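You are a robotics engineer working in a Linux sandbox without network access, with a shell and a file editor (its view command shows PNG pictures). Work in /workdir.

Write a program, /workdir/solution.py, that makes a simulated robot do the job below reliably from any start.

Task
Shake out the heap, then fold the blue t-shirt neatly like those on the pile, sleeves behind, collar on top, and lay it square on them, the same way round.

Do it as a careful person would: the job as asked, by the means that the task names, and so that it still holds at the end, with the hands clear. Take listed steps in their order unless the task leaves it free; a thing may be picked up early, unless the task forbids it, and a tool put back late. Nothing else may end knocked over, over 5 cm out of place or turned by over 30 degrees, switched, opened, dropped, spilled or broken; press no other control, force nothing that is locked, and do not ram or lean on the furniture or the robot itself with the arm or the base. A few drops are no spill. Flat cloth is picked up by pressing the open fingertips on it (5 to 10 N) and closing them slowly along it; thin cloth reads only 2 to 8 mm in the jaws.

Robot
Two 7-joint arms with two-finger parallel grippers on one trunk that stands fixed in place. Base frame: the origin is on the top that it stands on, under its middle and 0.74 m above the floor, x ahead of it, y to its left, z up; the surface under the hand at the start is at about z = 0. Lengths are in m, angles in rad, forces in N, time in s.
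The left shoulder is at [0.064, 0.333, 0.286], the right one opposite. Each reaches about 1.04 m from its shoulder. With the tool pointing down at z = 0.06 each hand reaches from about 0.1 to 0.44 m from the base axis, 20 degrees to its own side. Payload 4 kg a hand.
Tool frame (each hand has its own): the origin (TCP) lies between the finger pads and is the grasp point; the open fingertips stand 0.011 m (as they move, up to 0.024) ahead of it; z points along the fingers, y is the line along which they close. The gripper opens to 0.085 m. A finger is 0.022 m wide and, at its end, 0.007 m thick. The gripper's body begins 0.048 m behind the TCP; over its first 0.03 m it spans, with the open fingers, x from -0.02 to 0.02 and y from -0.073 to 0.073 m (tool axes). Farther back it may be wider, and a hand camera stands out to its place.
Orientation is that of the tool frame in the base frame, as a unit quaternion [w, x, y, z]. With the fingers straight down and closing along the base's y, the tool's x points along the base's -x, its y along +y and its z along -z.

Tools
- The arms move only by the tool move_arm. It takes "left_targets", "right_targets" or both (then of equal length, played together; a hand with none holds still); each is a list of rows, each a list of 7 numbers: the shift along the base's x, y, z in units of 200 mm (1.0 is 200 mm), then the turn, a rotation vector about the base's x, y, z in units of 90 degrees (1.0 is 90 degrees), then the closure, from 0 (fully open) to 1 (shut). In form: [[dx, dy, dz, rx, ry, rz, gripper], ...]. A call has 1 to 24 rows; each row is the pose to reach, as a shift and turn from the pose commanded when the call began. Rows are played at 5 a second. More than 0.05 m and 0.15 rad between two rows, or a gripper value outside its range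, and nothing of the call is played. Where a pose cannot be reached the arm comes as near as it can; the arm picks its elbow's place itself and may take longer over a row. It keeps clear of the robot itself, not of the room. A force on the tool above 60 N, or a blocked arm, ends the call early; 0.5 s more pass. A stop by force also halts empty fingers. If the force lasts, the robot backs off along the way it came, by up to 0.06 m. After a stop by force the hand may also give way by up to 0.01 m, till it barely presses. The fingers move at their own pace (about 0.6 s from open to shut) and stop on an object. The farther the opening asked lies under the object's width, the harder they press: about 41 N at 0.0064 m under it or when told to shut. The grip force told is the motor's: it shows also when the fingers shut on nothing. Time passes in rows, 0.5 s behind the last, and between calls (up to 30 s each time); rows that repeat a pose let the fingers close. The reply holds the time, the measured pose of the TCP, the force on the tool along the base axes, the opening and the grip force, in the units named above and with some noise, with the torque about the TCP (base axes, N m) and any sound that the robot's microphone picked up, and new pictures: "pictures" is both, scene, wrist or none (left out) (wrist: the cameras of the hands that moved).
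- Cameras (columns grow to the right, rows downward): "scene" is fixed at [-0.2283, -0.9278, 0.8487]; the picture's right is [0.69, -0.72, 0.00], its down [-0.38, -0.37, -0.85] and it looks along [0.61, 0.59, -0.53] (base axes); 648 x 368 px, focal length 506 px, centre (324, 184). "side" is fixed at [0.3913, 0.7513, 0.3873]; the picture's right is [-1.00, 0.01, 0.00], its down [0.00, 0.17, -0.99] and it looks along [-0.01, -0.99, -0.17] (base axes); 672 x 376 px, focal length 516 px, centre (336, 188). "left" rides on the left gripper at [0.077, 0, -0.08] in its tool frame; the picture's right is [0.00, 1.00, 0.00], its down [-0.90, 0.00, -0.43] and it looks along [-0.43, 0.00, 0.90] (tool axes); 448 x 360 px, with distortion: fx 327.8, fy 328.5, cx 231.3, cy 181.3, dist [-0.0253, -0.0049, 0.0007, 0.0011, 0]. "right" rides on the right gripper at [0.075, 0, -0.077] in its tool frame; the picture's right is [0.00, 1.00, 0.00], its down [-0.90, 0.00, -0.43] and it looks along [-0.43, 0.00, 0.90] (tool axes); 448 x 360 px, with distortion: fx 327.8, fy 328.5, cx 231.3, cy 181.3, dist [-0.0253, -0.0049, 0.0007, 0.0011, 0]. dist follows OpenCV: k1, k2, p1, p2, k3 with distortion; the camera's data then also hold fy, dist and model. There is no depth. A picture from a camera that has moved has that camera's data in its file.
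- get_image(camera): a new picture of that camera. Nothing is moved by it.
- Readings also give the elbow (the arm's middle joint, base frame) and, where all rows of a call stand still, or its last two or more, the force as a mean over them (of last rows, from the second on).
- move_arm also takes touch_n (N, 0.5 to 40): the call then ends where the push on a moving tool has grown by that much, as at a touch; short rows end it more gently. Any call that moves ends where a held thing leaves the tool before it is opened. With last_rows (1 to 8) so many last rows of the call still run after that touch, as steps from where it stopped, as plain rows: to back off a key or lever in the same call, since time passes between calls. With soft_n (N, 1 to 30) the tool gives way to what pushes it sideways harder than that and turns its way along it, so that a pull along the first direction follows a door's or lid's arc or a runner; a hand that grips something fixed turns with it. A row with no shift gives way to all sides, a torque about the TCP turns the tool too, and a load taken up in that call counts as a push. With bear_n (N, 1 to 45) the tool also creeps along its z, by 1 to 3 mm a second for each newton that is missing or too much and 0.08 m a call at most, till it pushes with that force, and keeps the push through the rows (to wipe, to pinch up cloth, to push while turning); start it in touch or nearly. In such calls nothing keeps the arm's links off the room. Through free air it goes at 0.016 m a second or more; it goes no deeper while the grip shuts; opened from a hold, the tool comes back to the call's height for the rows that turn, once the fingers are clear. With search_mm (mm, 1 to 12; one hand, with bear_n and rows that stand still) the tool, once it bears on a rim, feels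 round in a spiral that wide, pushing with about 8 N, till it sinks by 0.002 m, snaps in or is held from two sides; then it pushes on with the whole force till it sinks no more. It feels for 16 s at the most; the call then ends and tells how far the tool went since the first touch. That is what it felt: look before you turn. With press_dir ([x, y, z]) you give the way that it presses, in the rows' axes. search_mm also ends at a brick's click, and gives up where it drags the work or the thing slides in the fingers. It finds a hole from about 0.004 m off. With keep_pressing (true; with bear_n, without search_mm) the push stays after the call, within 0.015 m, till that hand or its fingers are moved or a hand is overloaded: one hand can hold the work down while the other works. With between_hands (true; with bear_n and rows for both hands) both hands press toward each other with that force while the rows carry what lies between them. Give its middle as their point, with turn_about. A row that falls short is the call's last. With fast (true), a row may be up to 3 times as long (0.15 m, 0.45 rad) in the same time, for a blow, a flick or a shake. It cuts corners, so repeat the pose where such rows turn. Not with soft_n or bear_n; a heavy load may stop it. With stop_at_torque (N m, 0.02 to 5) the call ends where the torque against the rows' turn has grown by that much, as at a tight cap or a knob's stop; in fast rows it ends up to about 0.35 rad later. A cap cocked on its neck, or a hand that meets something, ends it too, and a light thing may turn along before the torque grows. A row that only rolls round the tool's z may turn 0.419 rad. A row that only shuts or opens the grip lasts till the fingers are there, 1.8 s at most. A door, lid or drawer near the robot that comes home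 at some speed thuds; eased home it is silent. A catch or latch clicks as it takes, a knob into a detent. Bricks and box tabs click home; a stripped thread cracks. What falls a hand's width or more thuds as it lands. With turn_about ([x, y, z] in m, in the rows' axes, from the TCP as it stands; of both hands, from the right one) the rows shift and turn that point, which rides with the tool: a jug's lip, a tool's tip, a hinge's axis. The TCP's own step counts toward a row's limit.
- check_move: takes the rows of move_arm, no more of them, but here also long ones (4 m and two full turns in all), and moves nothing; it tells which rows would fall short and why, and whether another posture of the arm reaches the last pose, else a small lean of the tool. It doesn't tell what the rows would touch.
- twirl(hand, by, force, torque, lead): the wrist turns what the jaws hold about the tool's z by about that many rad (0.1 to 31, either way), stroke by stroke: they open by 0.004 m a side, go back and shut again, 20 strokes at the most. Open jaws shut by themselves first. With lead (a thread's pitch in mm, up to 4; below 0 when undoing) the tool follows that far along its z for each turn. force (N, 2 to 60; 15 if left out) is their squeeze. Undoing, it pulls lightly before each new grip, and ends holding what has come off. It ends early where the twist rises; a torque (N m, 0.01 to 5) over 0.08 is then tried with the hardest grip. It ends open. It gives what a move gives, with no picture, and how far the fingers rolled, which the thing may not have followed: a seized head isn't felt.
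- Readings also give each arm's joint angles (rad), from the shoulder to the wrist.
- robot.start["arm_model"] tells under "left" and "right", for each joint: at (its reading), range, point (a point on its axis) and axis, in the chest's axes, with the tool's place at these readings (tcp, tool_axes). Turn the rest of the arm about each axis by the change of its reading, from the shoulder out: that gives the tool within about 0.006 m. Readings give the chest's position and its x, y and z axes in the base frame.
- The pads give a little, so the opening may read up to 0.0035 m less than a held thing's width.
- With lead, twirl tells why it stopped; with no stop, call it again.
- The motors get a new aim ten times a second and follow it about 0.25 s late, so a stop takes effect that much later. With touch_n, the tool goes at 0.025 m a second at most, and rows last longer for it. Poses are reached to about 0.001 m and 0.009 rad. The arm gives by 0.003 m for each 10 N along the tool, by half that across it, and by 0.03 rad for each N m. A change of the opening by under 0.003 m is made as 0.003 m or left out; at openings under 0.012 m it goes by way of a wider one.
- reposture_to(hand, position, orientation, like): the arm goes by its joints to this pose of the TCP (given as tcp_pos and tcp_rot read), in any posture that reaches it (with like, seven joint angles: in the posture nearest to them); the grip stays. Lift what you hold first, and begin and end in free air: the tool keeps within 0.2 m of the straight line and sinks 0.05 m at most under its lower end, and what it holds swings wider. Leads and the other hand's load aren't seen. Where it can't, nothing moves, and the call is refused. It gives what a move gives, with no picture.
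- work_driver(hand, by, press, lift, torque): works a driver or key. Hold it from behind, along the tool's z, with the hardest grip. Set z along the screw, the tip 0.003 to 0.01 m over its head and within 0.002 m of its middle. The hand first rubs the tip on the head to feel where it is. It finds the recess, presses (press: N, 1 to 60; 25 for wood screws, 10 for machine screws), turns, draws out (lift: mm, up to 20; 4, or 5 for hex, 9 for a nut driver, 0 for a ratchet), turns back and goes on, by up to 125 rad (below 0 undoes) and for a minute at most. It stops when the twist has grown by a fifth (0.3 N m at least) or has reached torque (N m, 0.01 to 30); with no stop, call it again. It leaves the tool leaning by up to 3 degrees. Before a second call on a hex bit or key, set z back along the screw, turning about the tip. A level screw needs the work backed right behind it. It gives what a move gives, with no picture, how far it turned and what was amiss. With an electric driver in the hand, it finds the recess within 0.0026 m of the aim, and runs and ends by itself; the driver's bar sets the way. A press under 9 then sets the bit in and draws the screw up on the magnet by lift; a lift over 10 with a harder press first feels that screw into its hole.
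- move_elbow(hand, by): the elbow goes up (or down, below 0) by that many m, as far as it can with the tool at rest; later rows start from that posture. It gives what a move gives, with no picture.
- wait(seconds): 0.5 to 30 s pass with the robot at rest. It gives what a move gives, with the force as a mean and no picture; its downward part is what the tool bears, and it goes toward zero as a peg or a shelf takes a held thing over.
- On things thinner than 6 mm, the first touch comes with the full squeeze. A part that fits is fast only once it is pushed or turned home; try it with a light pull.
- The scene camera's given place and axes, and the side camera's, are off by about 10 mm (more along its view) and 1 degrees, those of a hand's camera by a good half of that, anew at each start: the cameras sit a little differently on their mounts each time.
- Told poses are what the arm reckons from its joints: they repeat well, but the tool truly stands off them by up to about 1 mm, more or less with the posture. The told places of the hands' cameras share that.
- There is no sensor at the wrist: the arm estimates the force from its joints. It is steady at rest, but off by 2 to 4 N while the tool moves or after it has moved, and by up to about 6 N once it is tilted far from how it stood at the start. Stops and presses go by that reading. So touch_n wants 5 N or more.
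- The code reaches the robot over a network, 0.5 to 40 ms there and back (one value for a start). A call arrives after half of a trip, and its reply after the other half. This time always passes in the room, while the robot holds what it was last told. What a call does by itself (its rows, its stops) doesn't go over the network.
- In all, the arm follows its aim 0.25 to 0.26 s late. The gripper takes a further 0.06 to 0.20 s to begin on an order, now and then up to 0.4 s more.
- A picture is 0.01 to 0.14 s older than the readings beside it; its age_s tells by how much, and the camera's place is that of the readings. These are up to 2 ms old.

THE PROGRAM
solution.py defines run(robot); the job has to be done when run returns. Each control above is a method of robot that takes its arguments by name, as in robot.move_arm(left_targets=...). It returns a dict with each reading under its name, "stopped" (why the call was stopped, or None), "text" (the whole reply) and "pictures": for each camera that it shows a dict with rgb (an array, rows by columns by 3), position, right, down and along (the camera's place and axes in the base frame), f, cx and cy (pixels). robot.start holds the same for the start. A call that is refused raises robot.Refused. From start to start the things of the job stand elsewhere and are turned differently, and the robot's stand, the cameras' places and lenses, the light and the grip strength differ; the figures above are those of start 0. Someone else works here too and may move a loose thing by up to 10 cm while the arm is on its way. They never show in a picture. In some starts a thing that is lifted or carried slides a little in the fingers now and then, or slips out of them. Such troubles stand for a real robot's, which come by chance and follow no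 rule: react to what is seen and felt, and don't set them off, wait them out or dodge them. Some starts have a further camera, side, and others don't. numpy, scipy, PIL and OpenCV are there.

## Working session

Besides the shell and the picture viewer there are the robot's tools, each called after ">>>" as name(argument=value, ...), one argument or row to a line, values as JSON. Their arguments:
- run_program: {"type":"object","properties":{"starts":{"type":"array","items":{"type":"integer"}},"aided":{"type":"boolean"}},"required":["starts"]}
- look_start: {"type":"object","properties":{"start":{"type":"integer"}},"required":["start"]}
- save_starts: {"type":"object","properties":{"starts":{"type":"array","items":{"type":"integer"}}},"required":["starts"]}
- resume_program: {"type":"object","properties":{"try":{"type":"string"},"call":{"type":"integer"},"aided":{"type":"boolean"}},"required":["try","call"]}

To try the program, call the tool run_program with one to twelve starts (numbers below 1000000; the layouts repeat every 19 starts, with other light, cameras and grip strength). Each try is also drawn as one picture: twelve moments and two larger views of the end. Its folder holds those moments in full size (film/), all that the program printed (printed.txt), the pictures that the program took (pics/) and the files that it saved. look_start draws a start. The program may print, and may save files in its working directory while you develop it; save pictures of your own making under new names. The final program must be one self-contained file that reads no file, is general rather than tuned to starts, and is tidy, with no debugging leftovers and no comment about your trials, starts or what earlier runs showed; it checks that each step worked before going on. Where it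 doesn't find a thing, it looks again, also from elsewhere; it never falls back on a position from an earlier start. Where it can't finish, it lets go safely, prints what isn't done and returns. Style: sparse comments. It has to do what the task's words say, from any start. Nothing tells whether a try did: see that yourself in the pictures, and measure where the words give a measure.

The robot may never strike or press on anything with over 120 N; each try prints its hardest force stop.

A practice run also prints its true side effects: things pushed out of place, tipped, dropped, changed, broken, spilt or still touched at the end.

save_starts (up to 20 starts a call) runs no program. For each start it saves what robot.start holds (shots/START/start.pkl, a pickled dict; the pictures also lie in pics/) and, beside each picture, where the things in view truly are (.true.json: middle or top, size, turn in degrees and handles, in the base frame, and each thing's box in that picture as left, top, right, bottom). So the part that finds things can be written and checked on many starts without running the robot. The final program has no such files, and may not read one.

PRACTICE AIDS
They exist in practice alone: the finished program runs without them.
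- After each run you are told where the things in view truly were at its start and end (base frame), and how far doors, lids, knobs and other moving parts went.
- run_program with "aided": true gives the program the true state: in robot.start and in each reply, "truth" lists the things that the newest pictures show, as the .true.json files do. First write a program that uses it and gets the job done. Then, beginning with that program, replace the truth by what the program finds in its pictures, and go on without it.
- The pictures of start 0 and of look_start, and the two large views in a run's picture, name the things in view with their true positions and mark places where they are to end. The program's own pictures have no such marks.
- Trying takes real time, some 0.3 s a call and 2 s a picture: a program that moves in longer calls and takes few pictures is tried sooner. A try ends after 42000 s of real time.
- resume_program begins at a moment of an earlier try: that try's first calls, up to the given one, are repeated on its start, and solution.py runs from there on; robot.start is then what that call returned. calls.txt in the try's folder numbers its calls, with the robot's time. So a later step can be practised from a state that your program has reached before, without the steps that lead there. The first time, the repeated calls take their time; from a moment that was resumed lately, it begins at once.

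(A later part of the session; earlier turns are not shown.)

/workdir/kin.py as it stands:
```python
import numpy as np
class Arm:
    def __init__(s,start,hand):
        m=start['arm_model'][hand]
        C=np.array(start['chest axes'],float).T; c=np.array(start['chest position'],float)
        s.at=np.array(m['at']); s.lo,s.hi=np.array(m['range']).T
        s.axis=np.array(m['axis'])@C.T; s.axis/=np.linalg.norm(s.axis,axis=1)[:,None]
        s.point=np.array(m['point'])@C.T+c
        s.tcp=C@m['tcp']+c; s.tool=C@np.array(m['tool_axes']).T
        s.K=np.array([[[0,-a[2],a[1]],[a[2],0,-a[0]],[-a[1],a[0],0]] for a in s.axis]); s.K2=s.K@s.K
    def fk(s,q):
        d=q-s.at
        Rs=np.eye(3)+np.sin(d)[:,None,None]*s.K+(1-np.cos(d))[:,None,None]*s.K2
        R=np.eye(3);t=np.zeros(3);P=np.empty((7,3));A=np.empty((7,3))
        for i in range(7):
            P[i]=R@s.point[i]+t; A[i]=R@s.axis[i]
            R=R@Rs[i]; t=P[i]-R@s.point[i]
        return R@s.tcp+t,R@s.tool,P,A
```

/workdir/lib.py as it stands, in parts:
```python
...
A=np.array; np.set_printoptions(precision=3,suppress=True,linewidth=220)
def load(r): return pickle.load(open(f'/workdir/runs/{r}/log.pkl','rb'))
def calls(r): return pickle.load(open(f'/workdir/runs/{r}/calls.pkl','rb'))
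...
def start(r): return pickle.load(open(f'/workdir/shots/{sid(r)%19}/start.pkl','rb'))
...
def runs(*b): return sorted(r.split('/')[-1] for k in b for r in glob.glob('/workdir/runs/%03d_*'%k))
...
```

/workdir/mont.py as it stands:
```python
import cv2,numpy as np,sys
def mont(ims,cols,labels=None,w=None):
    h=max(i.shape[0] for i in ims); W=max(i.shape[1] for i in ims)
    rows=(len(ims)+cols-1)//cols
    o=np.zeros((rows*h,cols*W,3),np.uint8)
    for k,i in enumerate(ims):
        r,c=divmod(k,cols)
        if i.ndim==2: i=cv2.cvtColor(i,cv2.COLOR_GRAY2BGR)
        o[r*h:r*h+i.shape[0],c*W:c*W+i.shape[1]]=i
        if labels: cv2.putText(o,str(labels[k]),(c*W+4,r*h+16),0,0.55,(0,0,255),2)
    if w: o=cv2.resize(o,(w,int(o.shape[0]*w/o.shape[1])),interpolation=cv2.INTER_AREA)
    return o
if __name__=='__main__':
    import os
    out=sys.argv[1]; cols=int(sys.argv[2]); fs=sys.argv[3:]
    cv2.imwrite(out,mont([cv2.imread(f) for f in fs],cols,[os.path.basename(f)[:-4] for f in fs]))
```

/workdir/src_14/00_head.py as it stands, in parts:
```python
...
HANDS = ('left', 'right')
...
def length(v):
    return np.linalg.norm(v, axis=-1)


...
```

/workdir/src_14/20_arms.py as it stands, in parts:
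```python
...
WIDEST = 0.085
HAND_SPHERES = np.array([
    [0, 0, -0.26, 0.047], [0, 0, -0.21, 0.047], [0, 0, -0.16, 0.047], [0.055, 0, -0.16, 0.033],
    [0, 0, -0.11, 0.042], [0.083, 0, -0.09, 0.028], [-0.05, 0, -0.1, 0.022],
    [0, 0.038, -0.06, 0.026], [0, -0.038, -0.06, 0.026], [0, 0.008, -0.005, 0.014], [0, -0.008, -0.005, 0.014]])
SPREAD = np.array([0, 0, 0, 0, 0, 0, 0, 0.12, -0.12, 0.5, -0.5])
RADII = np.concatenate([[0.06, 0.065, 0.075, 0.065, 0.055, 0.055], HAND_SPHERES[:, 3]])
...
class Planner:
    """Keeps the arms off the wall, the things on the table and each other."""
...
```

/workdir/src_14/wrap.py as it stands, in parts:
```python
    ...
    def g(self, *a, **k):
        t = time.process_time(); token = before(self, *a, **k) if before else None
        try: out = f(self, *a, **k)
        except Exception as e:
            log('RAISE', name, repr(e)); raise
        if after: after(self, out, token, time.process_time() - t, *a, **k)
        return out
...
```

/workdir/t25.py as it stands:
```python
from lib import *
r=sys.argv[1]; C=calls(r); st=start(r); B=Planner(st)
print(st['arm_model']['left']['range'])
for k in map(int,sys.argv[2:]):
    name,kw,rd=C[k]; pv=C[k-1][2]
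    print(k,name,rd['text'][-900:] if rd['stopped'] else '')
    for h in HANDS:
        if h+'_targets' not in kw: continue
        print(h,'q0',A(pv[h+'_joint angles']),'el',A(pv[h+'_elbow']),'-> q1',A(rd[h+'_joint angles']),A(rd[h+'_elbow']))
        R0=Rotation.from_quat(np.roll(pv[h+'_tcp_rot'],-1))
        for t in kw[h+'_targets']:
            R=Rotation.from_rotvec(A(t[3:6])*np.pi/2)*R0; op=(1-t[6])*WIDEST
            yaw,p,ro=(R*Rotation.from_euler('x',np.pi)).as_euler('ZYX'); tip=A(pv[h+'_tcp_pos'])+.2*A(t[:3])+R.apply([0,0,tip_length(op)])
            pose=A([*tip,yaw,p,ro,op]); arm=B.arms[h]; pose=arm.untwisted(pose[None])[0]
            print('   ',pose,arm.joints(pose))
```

```bash
cd /workdir && cat > t27.py <<'E'
from lib import *
import kin
D=pickle.load(open('ik.pkl','rb')); by={}
for d in D: by.setdefault((d['r'],d['k']),{})[d['h']]=d
def spheres(arm,q,op):
    p,R,P,Ax=arm.fk(q); sh=A([*P[0,:2],P[1,2]]); el,wr=P[3],P[5]
    local=HAND_SPHERES[:,:3]+(SPREAD*op)[:,None]*np.eye(3)[1]
    return np.vstack([[el+k*(sh-el) for k in(.55,.25)],[el+k*(wr-el) for k in(0,.33,.66,1)],p+local@R.T])
out=[];cache={}
for (r,k),d in by.items():
    if len(d)<2: continue
    if r not in cache: st=start(r); cache[r]={h:kin.Arm(st,h) for h in HANDS},Planner(st).posts
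    arms,posts=cache[r]; g=[];gp=[]
    for j in range(len(d['left']['Q'])):
        S=[spheres(arms[h],d[h]['Q'][j],(1-d[h]['T'][j][6])*WIDEST) for h in HANDS]
        G=length(S[0][:,None]-S[1])-RADII-RADII[:,None]; g.append((G.min(),*map(int,np.unravel_index(G.argmin(),G.shape)),j))
    out.append((min(g),r,k,d['left']['e'],d['right']['e'],d['left']['dt']/len(d['left']['Q']),d['left']['Q'][:,1].min()))
out.sort()
for o in out[:50]: print('%.3f'%o[0][0],o[0][1:],o[1],o[2],'%.2f %.2f  %.2f'%o[3:6])
print()
for o in out:
    if abs(o[3])>.5: print('%.3f'%o[0][0],o[0][1:],o[1],o[2],'%.2f %.2f  %.2f'%o[3:6])
E
python3 t27.py; python3 t25.py 014_start570 92 | cut -c1-150;  python3 t25.py 014_start571 102 | cut -c1-150
```

```text
-0.064 (2, 3, 13) 014_start571 36 -0.72 -0.02  0.31
-0.034 (5, 1, 6) 013_start227 142 0.01 -0.10  0.31
-0.033 (5, 0, 6) 014_start570 92 -2.12 -0.01  0.71
-0.028 (3, 2, 3) 014_start571 99 -0.02 0.02  0.38
-0.026 (3, 2, 0) 014_start571 100 -0.00 -0.00  1.70
-0.017 (5, 0, 0) 014_start570 93 0.00 -0.00  0.47
-0.015 (0, 5, 0) 014_start571 38 -0.01 -0.03  0.37
-0.013 (5, 1, 1) 013_start270 116 0.01 -0.00  0.38
-0.012 (5, 2, 9) 013_start270 115 0.01 0.00  0.33
-0.010 (5, 0, 7) 014_start571 104 0.05 -0.07  0.36
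-0.010 (5, 1, 5) 014_start587 99 0.01 -0.01  0.32
-0.010 (5, 0, 0) 014_start571 106 -0.04 -0.01  0.50
-0.009 (5, 3, 2) 014_start571 102 0.98 -0.10  0.68
-0.008 (5, 3, 5) 014_start571 101 0.00 -0.00  0.33
-0.007 (5, 0, 0) 014_start571 105 -0.00 -0.00  0.73
-0.006 (5, 0, 0) 013_start238 98 -0.02 -0.00  0.50
-0.006 (5, 0, 0) 014_start579 95 -0.01 -0.01  0.45
-0.005 (9, 3, 5) 013_start229 27 0.05 -0.36  0.42
-0.005 (5, 0, 3) 014_start586 116 -0.01 0.04  0.45
-0.005 (5, 1, 0) 014_start587 100 -0.00 0.00  0.30
-0.004 (11, 11, 1) 014_start572 37 -0.01 0.03  0.55
-0.002 (5, 0, 7) 013_start238 96 0.01 -0.20  0.38
-0.002 (2, 2, 2) 014_start571 37 -0.00 -0.00  0.53
-0.001 (5, 0, 0) 013_start270 118 0.00 -0.01  0.85
0.000 (5, 0, 7) 014_start579 93 -0.00 -0.03  0.36
0.001 (11, 11, 0) 014_start572 38 -0.02 -0.01  0.55
0.001 (5, 0, 0) 014_start572 151 -0.02 -0.00  0.55
0.001 (5, 0, 0) 014_start579 94 -0.00 -0.00  0.67
0.002 (11, 11, 3) 014_start572 36 -0.03 -0.03  0.35
0.003 (5, 0, 0) 013_start238 97 -0.00 -0.00  0.70
0.004 (5, 3, 8) 013_start238 28 -0.04 0.01  0.36
0.004 (5, 0, 0) 013_start270 117 0.00 -0.00  0.43
0.004 (11, 12, 6) 014_start586 104 -0.04 0.03  0.27
0.004 (5, 0, 0) 014_start571 107 0.02 -0.02  0.43
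0.005 (5, 2, 8) 014_start574 94 -0.01 -0.00  0.37
0.005 (5, 0, 0) 014_start572 150 -0.00 -0.00  0.47
0.005 (5, 3, 0) 013_start206 98 0.00 -0.01  0.26
0.005 (5, 3, 6) 014_start579 92 0.01 0.03  0.39
0.006 (5, 1, 7) 014_start577 350 0.04 0.01  0.27
0.006 (5, 0, 0) 014_start570 97 0.02 0.00  0.90
0.007 (5, 3, 0) 014_start571 103 -0.03 -0.02  0.37
0.007 (5, 3, 8) 013_start206 97 0.00 -0.01  0.27
0.008 (2, 5, 0) 014_start571 42 0.01 0.02  0.27
0.008 (0, 5, 1) 014_start572 69 0.01 0.02  0.42
0.008 (5, 3, 16) 014_start582 38 -0.02 0.00  0.28
0.008 (5, 0, 7) 014_start572 149 0.03 -0.01  0.29
0.009 (14, 0, 13) 013_start235 48 -0.02 -0.01  0.28
0.009 (5, 2, 0) 014_start587 101 0.01 0.02  0.42
0.010 (5, 0, 0) 014_start587 106 0.00 0.00  0.55
0.010 (4, 3, 6) 014_start571 98 0.03 0.04  0.46

-0.064 (2, 3, 13) 014_start571 36 -0.72 -0.02  0.31
-0.033 (5, 0, 6) 014_start570 92 -2.12 -0.01  0.71
-0.009 (5, 3, 2) 014_start571 102 0.98 -0.10  0.68
0.019 (11, 12, 0) 013_start227 137 -0.57 -0.02  0.70
0.022 (11, 8, 0) 014_start571 49 -0.52 0.00  0.63
0.027 (11, 12, 5) 014_start582 97 0.52 0.04  0.47
0.059 (12, 11, 0) 013_start224 70 -0.78 -0.02  0.34
[[-3.05433, 3.05433], [-2.19911, 2.19911], [-3.05433, 3.05433], [0.03491, 2.53073], [-3.05433, 3.05433], [-2.04204, 2.04204], [-3.05433, 3.05433]]
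92 move_arm 
left q0 [ 1.121  0.984 -0.038  0.461 -0.052  1.285  0.22 ] el [0.217 0.017 0.519] -> q1 [ 1.086  1.403 -1.436  0.777  1.454  1.262 -0.447] [ 0.263 -0.
    [ 0.373 -0.402  0.228 -1.356 -0.4   -0.025  0.   ] [ 1.118  1.014  0.     0.472 -0.121  1.272  0.256]
    [ 0.373 -0.402  0.2   -1.359 -0.379 -0.054  0.   ] [ 1.105  1.054  0.     0.467 -0.153  1.269  0.284]
    [ 0.332 -0.411  0.188 -1.365 -0.372 -0.043  0.   ] [ 1.172  1.015  0.     0.586 -0.122  1.184  0.227]
    [ 0.29  -0.42   0.175 -1.371 -0.366 -0.032  0.   ] [ 1.239  0.998  0.     0.661 -0.087  1.125  0.161]
    [ 0.264 -0.425  0.155 -1.378 -0.362 -0.024  0.   ] [ 1.282  1.001  0.     0.717 -0.066  1.067  0.121]
    [ 0.238 -0.431  0.135 -1.384 -0.358 -0.016  0.   ] [ 1.325  1.011  0.     0.757 -0.043  1.017  0.078]
    [ 0.212 -0.437  0.115 -1.391 -0.354 -0.007  0.   ] [ 1.368  1.029  0.     0.782 -0.018  0.977  0.032]
    [ 0.192 -0.441  0.089 -1.401 -0.345 -0.031  0.   ] [ 1.385  1.062  0.     0.794 -0.045  0.941  0.042]
    [ 0.173 -0.445  0.062 -1.412 -0.337 -0.054  0.   ] [ 1.402  1.1    0.     0.796 -0.073  0.91   0.054]
right q0 [-0.023  0.471  0.976  1.567 -0.49   1.566 -0.298] el [ 0.256 -0.343  0.658] -> q1 [-0.728  0.62   0.846  2.197 -0.754  1.016  0.756] [ 0.24 
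    [ 0.398 -0.517  0.227 -1.354  0.274  0.021  0.   ] [-0.667  0.387  0.     1.599 -0.193  1.36  -0.629]
    [ 0.398 -0.517  0.2   -1.35   0.283  0.029  0.   ] [-0.675  0.418  0.     1.65  -0.207  1.284 -0.599]
    [ 0.356 -0.526  0.187 -1.347  0.284  0.07   0.   ] [-0.78   0.367  0.     1.781 -0.225  1.206 -0.474]
    [ 0.315 -0.535  0.175 -1.344  0.285  0.111  0.   ] [-0.902  0.332  0.     1.89  -0.243  1.143 -0.332]
    [ 0.289 -0.54   0.155 -1.343  0.282  0.143  0.   ] [-0.991  0.335  0.     1.972 -0.265  1.067 -0.217]
    [ 0.263 -0.546  0.135 -1.341  0.28   0.176  0.   ] [-1.087  0.351  0.     2.042 -0.287  0.996 -0.092]
    [ 0.237 -0.552  0.115 -1.34   0.278  0.209  0.   ] [-1.189  0.38   0.     2.099 -0.311  0.931  0.04 ]
    [ 0.217 -0.556  0.088 -1.338  0.274  0.221  0.   ] [-1.257  0.434  0.     2.143 -0.326  0.846  0.14 ]
    [ 0.197 -0.56   0.062 -1.337  0.27   0.234  0.   ] [-1.327  0.498  0.     2.178 -0.345  0.764  0.244]
[[-3.05433, 3.05433], [-2.19911, 2.19911], [-3.05433, 3.05433], [0.03491, 2.53073], [-3.05433, 3.05433], [-2.04204, 2.04204], [-3.05433, 3.05433]]
102 move_arm 
left q0 [ 1.215  0.192 -0.11   1.95   0.291  1.054  1.147] el [0.093 0.257 0.699] -> q1 [ 1.494  0.393  0.552  1.518 -0.068  1.127  2.368] [0.079 0.16
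    [ 0.235  0.007  0.223 -2.737  0.227  0.027  0.   ] [1.28  0.199 0.    1.87  0.259 1.085 1.337]
    [ 0.251 -0.013  0.241 -2.856  0.221  0.023  0.   ] [1.251 0.216 0.    1.784 0.245 1.123 1.503]
    [ 0.266 -0.034  0.259 -2.974  0.216  0.019  0.   ] [1.221 0.238 0.    1.692 0.228 1.163 1.669]
    [ 0.286 -0.054  0.259 -3.095  0.214  0.016  0.   ] [1.186 0.28  0.    1.634 0.215 1.149 1.83 ]
    [ 0.305 -0.074  0.259 -3.217  0.211  0.013  0.   ] [1.153 0.324 0.    1.57  0.198 1.141 1.992]
    [ 0.324 -0.095  0.259 -3.338  0.209  0.011  0.   ] [1.121 0.371 0.    1.5   0.176 1.14  2.155]
right q0 [ 1.161  0.613  0.38   1.304 -0.295  1.431 -0.244] el [ 0.163 -0.109  0.629] -> q1 [ 0.773  0.442  0.546  1.436 -0.314  1.473 -0.419] [ 0.195
    [0.339 0.05  0.223 0.397 0.173 0.021 0.   ] [ 0.869  0.545  0.     1.33  -0.099  1.412 -0.451]
    [0.361 0.017 0.241 0.275 0.17  0.019 0.   ] [ 0.785  0.5    0.     1.348 -0.1    1.434 -0.491]
    [ 0.382 -0.016  0.258  0.154  0.167  0.016  0.   ] [ 0.698  0.463  0.     1.349 -0.101  1.465 -0.528]
    [ 0.401 -0.051  0.258  0.029  0.166  0.015  0.   ] [ 0.608  0.438  0.     1.389 -0.104  1.446 -0.561]
    [ 0.42  -0.085  0.258 -0.096  0.165  0.014  0.   ] [ 0.516  0.422  0.     1.415 -0.107  1.433 -0.591]
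    [ 0.439 -0.12   0.258 -0.221  0.164  0.013  0.   ] [ 0.422  0.413  0.     1.428 -0.109  1.425 -0.622]
```

```bash
cd /workdir && cat > t28.py <<'E'
from lib import *
import kin
D=pickle.load(open('ik.pkl','rb')); arms={}
def sim(arm,q,targets,subs=4,lam=1e-6,W=np.ones(7),its=2,rw=1.):
    p0,R0,_,_=arm.fk(q); q=q.copy(); prev=np.zeros(6); S=A([1,1,1,rw,rw,rw])
    for t in targets:
        t=A(t[:6])
        for s in np.arange(1,subs+1)/subs:
            x=prev+(t-prev)*s; pt=p0+.2*x[:3]; Rt=Rotation.from_rotvec(x[3:]*np.pi/2).as_matrix()@R0
            for it in range(its):
                p,R,P,Ax=arm.fk(q); J=np.vstack([np.cross(Ax,p-P).T,Ax.T])*S[:,None]; E=Rt@R.T
                e=np.concatenate([pt-p,.5*A([E[2,1]-E[1,2],E[0,2]-E[2,0],E[1,0]-E[0,1]])])*S
                q=q+W*(J.T@np.linalg.solve((J*W)@J.T+lam*np.eye(6),e))
        prev=t
    return q
def arm(d):
    k=d['r'],d['h']
    if k not in arms: arms[k]=kin.Arm(start(d['r']),d['h'])
    return arms[k]
sel=[d for d in D if len(d['T'])>2][::3]
for kw in (dict(),dict(subs=1,its=3),dict(subs=2),dict(subs=1,its=8,lam=1e-3),dict(subs=2,its=8,lam=1e-3,rw=.3)):
    e=A([length(arm(d).fk(sim(arm(d),d['q0'],d['T'],**kw))[2][3]-arm(d).fk(d['q1'])[2][3]) for d in sel]); print(kw,np.percentile(e*1e3,[50,75,90,95,99,100]))
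# residual vs posture
import collections
X=A([[d['Q'][:,1].min(),np.abs(d['Q'][:,1]).min(),np.abs(d['Q'][:,5]).min(),np.abs(d['Q'][:,6]).max(),d['e'],length(arm(d).fk(d['Q'][-1])[2][3]-arm(d).fk(d['q1'])[2][3]),len(d['T'])] for d in D])
for c,name,bins in ((1,'|q2|',[0,.05,.1,.15,.2,.3,.5,2]),(2,'|q6|',[0,.1,.2,.3,.5,.8,2]),(3,'|q7|',[0,1,2,2.4,2.6,2.8,4])):
    for a,b in zip(bins,bins[1:]):
        m=(X[:,c]>=a)&(X[:,c]<b); print(name,a,b,m.sum(),np.percentile(abs(X[m,4]),[50,90,99]),np.percentile(X[m,5]*1e3,[50,90,99,100]))
for d,x in sorted(zip(D,X),key=lambda a:-a[1][5])[:25]: print(d['r'],d['k'],d['h'][0],len(d['T']),'%.1f'%d['dt'],'%.3f'%x[5],d['q0'].round(1),d['Q'][-1].round(1),d['q1'].round(1))
for r in runs(14):
    C=calls(r); B=Planner(start(r))
    print(r,[(c[1]['hand'][0],C[k-1][2][c[1]['hand']+'_joint angles'][2],c[2][c[1]['hand']+'_joint angles'][2]) for k,c in enumerate(C) if c[0]=='move_elbow'][:8])
E
time python3 t28.py
```

```text
{} [  1.454   2.788   4.893   7.187  28.729 130.703]
{'subs': 1, 'its': 3} [  1.554   2.992   5.044   8.315  31.419 132.764]
{'subs': 2} [  1.481   2.859   4.914   7.593  29.012 131.402]
{'subs': 1, 'its': 8, 'lam': 0.001} [  1.552   2.97    4.994   8.051  30.269 132.13 ]
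{'subs': 2, 'its': 8, 'lam': 0.001, 'rw': 0.3} [  1.477   2.821   4.845   7.469  28.938 130.879]
|q2| 0 0.05 1664 [0.012 0.057 0.31 ] [  0.908   3.563  13.049 130.703]
|q2| 0.05 0.1 447 [0.021 0.092 0.351] [ 1.444  5.103 14.918 49.797]
|q2| 0.1 0.15 349 [0.021 0.085 0.564] [ 1.733  5.594 39.883 78.049]
|q2| 0.15 0.2 414 [0.015 0.067 0.486] [ 1.638  5.308 31.528 48.267]
|q2| 0.2 0.3 1124 [0.003 0.035 0.23 ] [ 0.854  3.894 21.702 79.296]
|q2| 0.3 0.5 804 [0.011 0.042 0.262] [  2.123   5.349  28.667 185.543]
|q2| 0.5 2 1132 [0.003 0.028 0.086] [  1.604   4.041   7.386 172.168]
|q6| 0 0.1 45 [0.005 0.083 0.25 ] [ 3.806  7.934 14.477 18.547]
|q6| 0.1 0.2 92 [0.014 0.067 0.227] [ 3.142  5.844 10.052 11.579]
|q6| 0.2 0.3 159 [0.007 0.047 0.09 ] [2.58  5.76  7.04  7.184]
|q6| 0.3 0.5 559 [0.007 0.046 0.356] [  2.123   5.454  24.854 185.543]
|q6| 0.5 0.8 995 [0.011 0.055 0.285] [ 1.749  4.724 12.482 39.986]
|q6| 0.8 2 4082 [0.009 0.049 0.348] [  1.116   3.757  22.216 172.168]
|q7| 0 1 3041 [0.004 0.043 0.256] [  0.984   3.982  16.251 172.168]
|q7| 1 2 1978 [0.013 0.056 0.289] [  1.568   4.741  20.715 130.703]
|q7| 2 2.4 519 [0.017 0.063 0.398] [ 1.909  5.056 21.162 79.296]
|q7| 2.4 2.6 233 [0.014 0.044 0.201] [ 1.876  4.513 20.858 33.02 ]
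|q7| 2.6 2.8 133 [0.014 0.061 0.34 ] [ 2.074  5.353 17.675 25.262]
|q7| 2.8 4 30 [0.072 0.366 0.524] [  5.4    36.053 143.691 185.543]
013_start227 137 l 4 2.8 0.186 [ 0.4  0.4 -0.2  2.2 -1.   0.5  2.1] [ 0.3  0.8 -0.3  2.3 -1.8  0.4  3.1] [-0.1  1.1 -1.   2.3 -1.2 -0.3  2.6]
014_start570 92 l 9 6.4 0.172 [ 1.1  1.  -0.   0.5 -0.1  1.3  0.2] [ 1.4  1.1 -0.   0.8 -0.   0.9  0. ] [ 1.1  1.4 -1.4  0.8  1.5  1.3 -0.4]
013_start238 16 r 6 1.7 0.131 [-0.5 -0.3 -0.5  2.1 -0.1  1.  -0.2] [-0.6  0.  -1.1  2.   0.4  1.1 -1.6] [-1.3 -0.3 -1.5  2.   0.   1.  -1.1]
014_start585 95 r 3 1.6 0.127 [-1.5 -0.2 -0.5  2.  -0.2  1.1  0.5] [-1.4  0.  -1.2  2.   0.1  1.  -0.7] [-2.  -0.3 -1.4  2.  -0.3  1.  -0.2]
014_start579 102 r 6 1.7 0.084 [ 0.6 -0.2  0.6  1.9 -0.   1.1  0.5] [ 0.6  0.   1.   1.9 -0.4  1.3  1.8] [ 1.5 -0.2  1.6  1.9 -0.1  1.2  1.5]
014_start571 102 l 6 4.1 0.079 [ 1.2  0.2 -0.1  2.   0.3  1.1  1.1] [ 1.   0.4 -0.2  1.5  0.3  1.2  2.1] [ 1.5  0.4  0.6  1.5 -0.1  1.1  2.4]
014_start577 246 r 5 1.6 0.078 [ 1.  -0.3  0.5  1.9  0.2  1.2 -0.4] [ 1.2 -0.1  1.1  2.  -0.1  1.1  0.7] [ 1.6 -0.3  1.3  2.   0.2  1.1  0.5]
014_start588 109 r 3 1.2 0.074 [-1.6 -0.2 -0.3  2.1 -0.3  1.3  1.5] [-1.6 -0.2 -0.7  2.1 -0.3  1.1  0.7] [-2.  -0.4 -0.9  2.1 -0.4  1.2  1. ]
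014_start571 36 l 14 4.3 0.068 [ 0.9  0.7  0.2  0.5 -0.   1.8  2.2] [1.3 0.9 0.7 2.2 0.4 0.3 1.5] [1.2 0.8 0.4 2.2 0.9 0.5 1. ]
014_start572 12 r 5 1.6 0.065 [-0.4 -0.3 -0.3  2.1 -0.1  1.   0.1] [-0.6 -0.1 -0.8  2.1  0.2  1.  -1. ] [-1.  -0.3 -1.1  2.  -0.   1.  -0.8]
014_start588 33 r 4 1.3 0.061 [-0.7 -0.3  0.1  2.3  0.2  1.  -0.9] [-0.5 -0.3  0.7  2.1 -0.   1.1  0. ] [-0.2 -0.4  0.9  2.1  0.1  1.1 -0.2]
014_start582 97 l 6 2.8 0.051 [ 0.7 -0.1 -0.1  1.9  0.1  1.2 -0.6] [ 1.3  0.5 -0.2  1.8  0.7  1.  -2.1] [ 1.5  0.5  0.1  1.8  0.5  0.9 -1.9]
014_start585 15 r 5 1.5 0.050 [-1.2 -0.2 -0.3  2.2 -0.1  0.9 -0. ] [-1.4 -0.1 -0.7  2.1  0.2  0.9 -1.2] [-1.9 -0.2 -1.1  2.1  0.1  0.9 -1. ]
013_start235 212 r 4 2.6 0.048 [ 0.7 -0.3 -0.2  1.7  0.   1.5 -0.3] [ 0.7 -0.2  0.2  1.9 -0.1  1.2  0.6] [ 1.2 -0.2  0.6  1.9  0.1  1.2  0.4]
013_start227 130 r 3 1.1 0.048 [-1.9 -0.3 -0.5  2.1 -0.4  1.3  1.6] [-2.  -0.4 -0.9  2.2 -0.5  1.2  1. ] [-2.1 -0.5 -0.9  2.2 -0.5  1.3  1.1]
014_start577 98 r 4 2.0 0.045 [ 0.3  0.1  0.7  1.7 -0.2  1.   0.2] [ 0.6  0.2  0.7  1.8 -0.1  1.1 -0.7] [ 0.9  0.3  1.1  1.8 -0.2  1.1 -0.5]
013_start227 128 r 3 1.5 0.043 [-1.5 -0.1  0.1  2.  -0.2  1.5  2.2] [-1.5 -0.2 -0.2  2.1 -0.3  1.2  1.5] [-1.9 -0.3 -0.5  2.1 -0.4  1.3  1.6]
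013_start224 31 r 5 1.5 0.042 [-1.1 -0.2 -0.2  2.1 -0.   1.   0. ] [-1.2 -0.1 -0.5  2.1  0.2  1.  -1. ] [-1.7 -0.2 -0.9  2.1  0.1  1.  -0.9]
013_start207 18 r 7 2.7 0.041 [ 1.6 -0.3 -0.5  1.7  0.2  1.6 -1.7] [ 2.1  0.4 -1.1  1.4  0.2  1.8 -3. ] [ 2.3  0.3 -0.8  1.4  0.1  1.8 -2.9]
014_start577 145 r 4 1.6 0.040 [ 0.6  0.5  0.4  1.8 -0.3  0.9  2.8] [ 0.6  0.8  0.3  1.8 -0.4  0.6  2.9] [ 0.4  0.7  0.1  1.8 -0.1  0.6  2.7]
013_start227 50 r 4 1.4 0.038 [ 0.6  0.1 -0.3  1.7  0.   1.3  0.1] [ 1.   0.3 -0.3  1.2  0.1  1.6 -0.8] [ 1.3  0.3  0.1  1.3 -0.   1.6 -0.7]
014_start585 104 r 8 2.5 0.038 [-0.5  0.6  1.   1.4 -0.6  1.5 -0.7] [-0.9  0.5  0.8  2.4 -0.9  0.7  0.3] [-1.   0.4  0.6  2.4 -0.9  0.6  0.2]
014_start588 108 r 3 1.5 0.037 [-1.2 -0.2  0.4  2.  -0.2  1.5  2.1] [-1.2 -0.2  0.   2.1 -0.2  1.2  1.4] [-1.6 -0.2 -0.3  2.1 -0.3  1.3  1.5]
014_start577 484 r 4 1.6 0.036 [ 0.9  0.2  0.   2.5  0.3  0.9 -2.8] [ 1.   0.7  0.1  2.5  0.4  0.5 -3.1] [ 1.1  0.7  0.3  2.5  0.2  0.5 -2.8]
014_start577 301 r 4 2.7 0.035 [-0.4  0.1  0.   1.7 -0.   1.   0.1] [ 0.   0.2 -0.1  1.8  0.1  1.1 -0.9] [ 0.4  0.2  0.4  1.8  0.   1.1 -0.8]
014_start570 [('l', -1.454, -1.141), ('r', 0.955, 0.38)]
014_start571 [('l', 0.185, 0.185), ('r', -0.056, -0.056)]
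014_start572 [('r', 0.789, 0.272), ('r', 0.33, 0.33), ('r', 0.579, 0.419), ('r', 0.721, 0.29)]
014_start573 []
014_start574 []
014_start577 [('r', 0.934, 0.764), ('r', -0.613, -0.398), ('r', -0.454, -0.258)]
014_start579 []
014_start582 []
014_start585 []
014_start586 [('r', -0.496, -0.353), ('l', -0.302, -0.302), ('r', -0.531, -0.356)]
014_start587 [('r', 0.672, 0.066)]
014_start588 []
real	0m28.955s
user	0m29.074s
sys	0m0.068s
```

```bash
cd /workdir && grep -c 'out of reach' runs/014_*/log.txt | tr '\n' ' '; grep -c '^#.*reposture' runs/014_*/log.txt | tr '\n' ' '; grep -h REFUSED runs/01[34]_*/log.txt | cut -c1-200 | sort | uniq -c; cat fake.py
```

```text
runs/014_start570/log.txt:3 runs/014_start571/log.txt:3 runs/014_start572/log.txt:4 runs/014_start573/log.txt:0 runs/014_start574/log.txt:0 runs/014_start577/log.txt:3 runs/014_start579/log.txt:0 runs/014_start582/log.txt:0 runs/014_start585/log.txt:0 runs/014_start586/log.txt:3 runs/014_start587/log.txt:1 runs/014_start588/log.txt:0 runs/014_start570/log.txt:4 runs/014_start571/log.txt:10 runs/014_start572/log.txt:15 runs/014_start573/log.txt:8 runs/014_start574/log.txt:8 runs/014_start577/log.txt:37 runs/014_start579/log.txt:3 runs/014_start582/log.txt:8 runs/014_start585/log.txt:6 runs/014_start586/log.txt:12 runs/014_start587/log.txt:4 runs/014_start588/log.txt:10 import sys,os,pickle,glob,json,time,numpy as np
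from scipy.spatial.transform import Rotation as Rot
from kin import Arm
class Refused(Exception): pass
class Fake:
    Refused=Refused
    def __init__(s,sid):
        s.start=pickle.load(open(f'/workdir/shots/{sid%19}/start.pkl','rb')); s.t=0
        s.wall=pickle.load(open('/workdir/walls.pkl','rb'))[sid%19]
        s.start['truth']=[t for f in glob.glob(f'/workdir/shots/{sid%19}/pics/*.true.json') for j in [json.load(open(f))] for t in (j if isinstance(j,list) else j['things'])]
        s.arm={h:Arm(s.start,h) for h in('left','right')}
        s.q={h:np.array(s.start[h+'_joint angles']) for h in s.arm}
        s.cmd={h:s.arm[h].fk(s.q[h])[:2] for h in s.arm}; s.n=0; s.msg={}
    def ik(s,h,P,R,it=3):
        a=s.arm[h];q=s.q[h]
        for _ in range(it):
            p,r,pts,ax=a.fk(q)
            J=np.vstack([np.cross(ax,p-pts).T,ax.T]); e=np.r_[P-p,Rot.from_matrix(R@r.T).as_rotvec()]
            q=q+J.T@np.linalg.solve(J@J.T+1e-3*np.eye(6),e)
        s.q[h]=q
    def reply(s):
        r=dict(stopped=None,text='',time_s=s.t,pictures={})
        for h in s.arm:
            p,R,P,A=s.arm[h].fk(s.q[h]);x,y,z,w=Rot.from_matrix(R).as_quat()
            r.update({h+'_tcp_pos':np.round(p,4).tolist(),h+'_tcp_rot':[w,x,y,z],h+'_contact_force':[0,0,0],h+'_grip_width':.005,h+'_joint angles':s.q[h].round(2).tolist(),h+'_elbow':P[3]})
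        return r
    def move_arm(s,left_targets=None,right_targets=None,fast=False,**kw):
        T={h:np.array(t) for h,t in(('left',left_targets),('right',right_targets)) if t}
        n=len(next(iter(T.values()))); assert n<=24; s.n+=1
        base=dict(s.cmd)
        for i in range(n):
            for h,t in T.items():
                P=base[h][0]+t[i,:3]*.2; R=Rot.from_rotvec(t[i,3:6]*np.pi/2).as_matrix()@base[h][1]
                k=3 if fast else 1
                assert np.linalg.norm(P-s.cmd[h][0])<=.05*k+1e-6,('step',s.n,i)
                assert np.linalg.norm(Rot.from_matrix(R@s.cmd[h][1].T).as_rotvec())<=.15*k+1e-6,('turn',s.n,i)
                s.cmd[h]=P,R; s.ik(h,P,R)
                a=s.arm[h]; over=np.maximum(s.q[h]-a.hi,a.lo-s.q[h])
                if over.max()>0: key=h[0]+'j%d'%(over.argmax()+1); s.msg[key]=max(s.msg.get(key,(0,)),(round(float(over.max()),2),s.n))
                d=s.wall[1]-a.fk(s.q[h])[2][3,:2]@s.wall[0]
                if d<.075: key=h[0]+'wall'; s.msg[key]=min(s.msg.get(key,(1,)),(round(float(d),3),s.n))
        s.t+=n*.2+.5
        return s.reply()
    def move_elbow(s,hand,by):
        a=s.arm[hand]; s.n+=1; s.t+=1.5
        for _ in range(40):
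            p,r,pts,ax=a.fk(s.q[hand]); J=np.vstack([np.cross(ax,p-pts).T,ax.T]); nv=np.linalg.svd(J)[2][-1]
            g=(np.cross(ax,pts[3]-pts)[:3,2]@nv[:3]); s.q[hand]=s.q[hand]+nv*np.clip(g*5,-.05,.05); s.ik(hand,*s.cmd[hand],1)
        return s.reply()
    def reposture_to(s,hand,position,orientation,like):
        s.q[hand]=np.array(like,float); w,x,y,z=orientation; R=Rot.from_quat([x,y,z,w]).as_matrix()
        s.ik(hand,np.array(position),R,30); s.cmd[hand]=np.array(position),R; s.t+=3; s.n+=1
        return s.reply()
    def setup(s,g):
        s.g=g; F=g['Frame']; T=s.start['truth']; u=g['unit']
        s.tex=pickle.load(open('/workdir/tex.pkl','rb'))
        m=s.tex['s2'][1]; m[:,:100]=False; m[:470,:148]=False
        p=max([t for t in T if t['name']=='folded blue t-shirt'] or [dict(centre=[-.14,-.38,.03],yaw=-90)],key=lambda t:t['centre'][2]); s.pile=F(np.array(p['centre'][:2]),u((p['yaw']+90)*np.pi/180))
        t=[t for t in T if t['name']=='blue t-shirt'][0]; C=np.array(t['own_corners'])[:,:2]; ax=g['direction'](np.array(t['neck'][:2])-C[:2].mean(0))
        s.state=('heap',F(np.array(t['centre'][:2]),ax))
        s.mount={}
        for h in s.arm:
            pic=s.start['pictures'][h]; p,R=s.cmd[h]; s.mount[h]=(R.T@(np.array(pic['position'])-p),np.array([pic[k] for k in('right','down','along')])@R)
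        J=g['Job']
        def after(name,f):
            old=getattr(J,name)
            def new(job,*a,**k):
                f(job,*a,**k); return old(job,*a,**k)
            setattr(J,name,new)
        def laid(job,plan):
            mid=plan.paths[:,:,:2].mean(0); ax=g['direction'](mid[12]-mid[9])
            s.state=('s1',F(mid[12],ax).moved(0,-.27)) if g['DEV']['action'].startswith('s1') else ('s2',F(mid[12],-ax).moved(0,-.047))
        after('shake',laid)
        def carried(job,plan,frames,**k):
            a=g['DEV']['action']
            if a.startswith('side'): s.state=(a[:5],s.state[1])
            if a.startswith('end'): s.state=('end',s.pile)
        after('carry',carried)
    def get_image(s,camera):
        import cv2
        s.n+=1; pic=dict(s.start['pictures'][camera]); g=s.g
        if camera in s.arm:
            p,R=s.cmd[camera]; o,A=s.mount[camera]; pic['position']=p+R@o; pic['right'],pic['down'],pic['along']=A@R.T
            v=g['View'](pic); rays=v.rays(np.indices((360,448))[::-1].transpose(1,2,0))
            hit=lambda z:(v.position+rays*((z-v.position[2])/np.minimum(rays[...,2:],-1e-3)))[...,:2]
            d=hit(0)@s.wall[0]-s.wall[1]
            im=np.where((np.abs(d)<.003)[...,None],60,np.where((d>0)[...,None],150,np.array([125,116,95]))).astype('u1')
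            for name,F in sorted([('pile',s.pile),s.state],key=lambda e:s.tex[e[0]][2]):
                t,m,z=s.tex[name]; q=((F.local(hit(z))+(.3,.2))*1000).astype('f4')
                im=np.where(cv2.remap(m.astype('u1'),q,None,cv2.INTER_NEAREST)[...,None]>0,cv2.remap(t,q,None,cv2.INTER_LINEAR),im)
            pic['rgb']=im
        return dict(pictures={camera:pic})
    def wait(s,seconds): s.t+=seconds; return s.reply()
if __name__=='__main__':
    src=open('/workdir/solution.py').read()
    for sid in map(int,sys.argv[1:]):
        d=f'/tmp/dry/{sid}'; os.makedirs(d,exist_ok=True); os.chdir(d); open('log.txt','w')
        os.environ['SID']=str(sid); g={'__name__':'__main__'}; exec(compile(src,'/workdir/solution.py','exec'),g); f=Fake(sid); f.setup(g); t=time.time()
        try: g['run'](f)
        except Exception as e:
            import traceback; print(traceback.format_exc()[-600:])
        print(sid,sid%19,'sim %.0f s cpu %.0f'%(f.t,time.time()-t),f.msg,[l.split('strain')[1].split()[0] for l in open('log.txt') if l.startswith('PLAN')],flush=True)
```

```bash
cd /workdir && grep -h -B1 'out of reach' runs/014_*/log.txt | sed 's/F\[[^]]*\]//g; s/hardest.*//' | cut -c1-420 | head -50
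```

```text
#126 t=210.1 move_arm r3 1.4s/39 | l [ 0.172 -0.437  0.089]  w0.0352 q[ 1.1  1.4 -1.4  0.8  1.4  1.3 -0.4] | r [ 0.193 -0.568  0.092]  w0.0348 q[-0.7  0.6  0.9  2.2 -0.7  1.   0.7] 
#127 t=211.0 move_arm r2 0.9s/18 | l [ 0.172 -0.43   0.138]  w0.0352 q[ 1.1  1.3 -1.5  0.8  1.4  1.3 -0.4] | r [ 0.193 -0.567  0.165]  w0.0348 q[-0.6  0.4  1.   2.1 -0.6  1.2  0.5]  left hand out of reach, approached as far as the arm can: row 2 (row 2: the arm would meet the other arm; short by 0.029 m and 0.052 rad)
#128 t=212.6 move_elbo r0 1.6s/4 | l [ 0.172 -0.43   0.138]  w0.0352 q[ 1.1  1.2 -1.1  0.8  1.1  1.2 -0.4]  left hand out of reach, approached as far as the arm can: row 1
#129 t=214.4 move_elbo r0 1.8s/6 | r [ 0.193 -0.567  0.166]  w0.0348 q[-1.   0.3  0.4  2.1 -0.4  1.   0.3]  right hand out of reach, approached as far as the arm can: row 1
--
#48 t=83.8 move_arm r3 1.1s/21 | l [0.41  0.191 0.107]  w0.0359 q[1.1 0.7 0.3 2.  0.7 0.9 1.1] | r [0.012 0.136 0.117]  w0.0355 q[ 1.6  0.6 -0.   1.7 -0.1  0.8  1.7] 
#49 t=87.8 move_arm r24 4.0s/11 | l [0.406 0.161 0.113]  w0.0320 q[1.  0.6 0.2 1.9 0.6 0.9 1.2] | r [0.064 0.097 0.32 ]  w0.0722 q[ 1.5  0.3 -0.1  1.5  0.   1.3  2. ]  right hand out of reach, approached as far as the arm can: row 10 (row 10: the arm would meet the other arm; short by 0.042 m and 0.052 rad)
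#50 t=88.6 move_elbo r0 0.8s/2 | l [0.406 0.161 0.113]  w0.0320 q[1.  0.6 0.2 1.9 0.6 0.9 1.2]  left hand out of reach, approached as far as the arm can: row 1
#51 t=89.4 move_elbo r0 0.8s/2 | r [0.064 0.097 0.32 ]  w0.0722 q[ 1.5  0.3 -0.1  1.5  0.   1.3  2. ]  right hand out of reach, approached as far as the arm can: row 1
--
#52 t=80.4 move_arm r10 2.6s/78 | l [0.249 0.21  0.139]  w0.0036 q[0.9 0.1 0.1 2.4 0.3 0.6 0.3] | r [ 0.395 -0.182  0.139]  w0.0036 q[ 1.   0.5  0.8  2.  -0.4  0.9  2. ] 
#53 t=82.2 move_elbo r0 1.8s/51 | r [ 0.396 -0.181  0.14 ]  w0.0036 q[ 0.6  0.4  0.3  2.  -0.2  0.8  1.7]  right hand out of reach, approached as far as the arm can: row 1
--
#91 t=143.0 move_arm r4 2.1s/62 | l [0.259 0.055 0.398]  w0.0036 q[1.1 0.1 0.1 1.5 0.  1.6 0.8] | r [ 0.185 -0.174  0.398]  w0.0043 q[ 1.3 -0.3  0.3  1.8  0.   1.6  0.4] 
#92 t=143.8 move_elbo r0 0.8s/23 | r [ 0.185 -0.174  0.398]  w0.0043 q[ 1.3 -0.3  0.3  1.8  0.   1.6  0.4]  right hand out of reach, approached as far as the arm can: row 1
#93 t=145.1 move_arm r3 1.3s/37 | l [0.176 0.054 0.417]  w0.0036 q[1.2 0.  0.  1.5 0.  1.7 0.2] | r [ 0.231 -0.191  0.418]  w0.0043 q[ 1.5 -0.3  0.6  1.7  0.1  1.7  0.9] 
#94 t=146.4 move_elbo r0 1.3s/36 | r [ 0.232 -0.191  0.418]  w0.0043 q[ 1.2 -0.3  0.4  1.7  0.   1.7  1. ]  right hand out of reach, approached as far as the arm can: row 1
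--
#99 t=154.4 move_arm r9 2.3s/79 | l [0.197 0.201 0.173]  w0.0036 q[ 1.1  0.   0.1  2.4  0.1  0.9 -0.2] | r [ 0.464 -0.111  0.172]  w0.0040 q[ 1.   0.6  0.7  1.7 -0.4  1.1  2.2] 
#100 t=156.0 move_elbo r0 1.6s/55 | r [ 0.464 -0.11   0.172]  w0.0040 q[ 0.7  0.5  0.3  1.7 -0.2  1.   1.9]  right hand out of reach, approached as far as the arm can: row 1
--
#65 t=116.2 move_arm r4 2.0s/46 | l [ 0.538 -0.031  0.418]  w0.0037 q[ 0.7  0.6 -0.1  0.6  0.2  1.7  1. ] | r [ 0.493 -0.277  0.418]  w0.0039 q[ 0.7  0.4  0.9  1.2 -0.3  1.7  1.5] 
#66 t=117.5 move_elbo r0 1.3s/25 | r [ 0.494 -0.277  0.418]  w0.0039 q[ 0.6  0.3  0.8  1.2 -0.2  1.7  1.5]  right hand out of reach, approached as far as the arm can: row 1
--
#220 t=353.0 move_arm r4 1.4s/44 | l [0.241 0.102 0.425]  w0.0037 q[ 1.  -0.1  0.1  1.5  0.   1.7  1.2] | r [ 0.081 -0.142  0.426]  w0.0039 q[ 0.3 -0.4 -0.6  1.7 -0.2  1.8  0.1]  
#221 t=354.8 move_elbo r0 1.8s/53 | r [ 0.081 -0.142  0.425]  w0.0039 q[ 0.8 -0.3 -0.4  1.7 -0.1  1.7 -0.2]  right hand out of reach, approached as far as the arm can: row 1 
--
#512 t=815.7 move_arm r4 2.0s/28 | l [0.228 0.103 0.42 ]  w0.0039 q[ 1.1 -0.1  0.2  1.6  0.   1.6  1.1] | r [ 0.105 -0.141  0.419]  w0.0032 q[ 0.5 -0.3 -0.5  1.7 -0.1  1.7  0.1]  
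#513 t=817.2 move_elbo r0 1.5s/18 | r [ 0.105 -0.141  0.419]  w0.0032 q[ 0.9 -0.3 -0.3  1.7 -0.1  1.7 -0.1]  right hand out of reach, approached as far as the arm can: row 1 
--
#199 t=294.9 move_arm r10 3.5s/55 | l [0.396 0.116 0.102]  w0.0035 q[ 0.4  0.5 -0.3  2.   0.4  0.6  2. ] | r [0.131 0.068 0.102]  w0.0043 q[ 1.   0.6 -0.5  1.9  0.4  0.7 -1.6]  
#200 t=295.9 move_elbo r0 1.0s/17 | r [0.131 0.068 0.102]  w0.0043 q[ 1.1  0.5 -0.4  1.9  0.3  0.7 -1.5]  right hand out of reach, approached as far as the arm can: row 1 
#201 t=296.8 move_elbo r0 0.9s/12 | l [0.396 0.116 0.102]  w0.0035 q[ 0.4  0.5 -0.3  2.   0.4  0.6  2. ]  left hand out of reach, approached as far as the arm can: row 1 
--
#250 t=371.6 move_arm r12 3.3s/62 | l [0.343 0.212 0.101]  w0.0041 q[0.9 0.4 0.3 2.3 0.5 0.5 1.6] | r [0.092 0.069 0.101]  w0.0041 q[ 1.1  0.6 -0.5  1.9  0.4  0.7 -1.4]  
#251 t=372.7 move_elbo r0 1.1s/21 | r [0.092 0.069 0.102]  w0.0041 q[ 1.2  0.5 -0.4  1.9  0.3  0.7 -1.2]  right hand out of reach, approached as far as the arm can: row 1 
--
#128 t=196.0 move_arm r5 2.1s/67 | l [ 0.48  -0.167  0.284]  w0.0059 q[ 0.8  0.6 -0.2  1.3  0.3  0.9 -0.4] | r [ 0.58  -0.25   0.286]  w0.0050 q[ 0.4  0.7  0.7  1.  -0.5  1.7 -0.5] 
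#129 t=197.9 move_elbo r0 1.9s/59 | r [ 0.58  -0.25   0.287]  w0.0050 q[ 0.1  0.7  0.1  1.  -0.2  1.6 -0.7]  right hand out of reach, approached as far as the arm can: row 1
```

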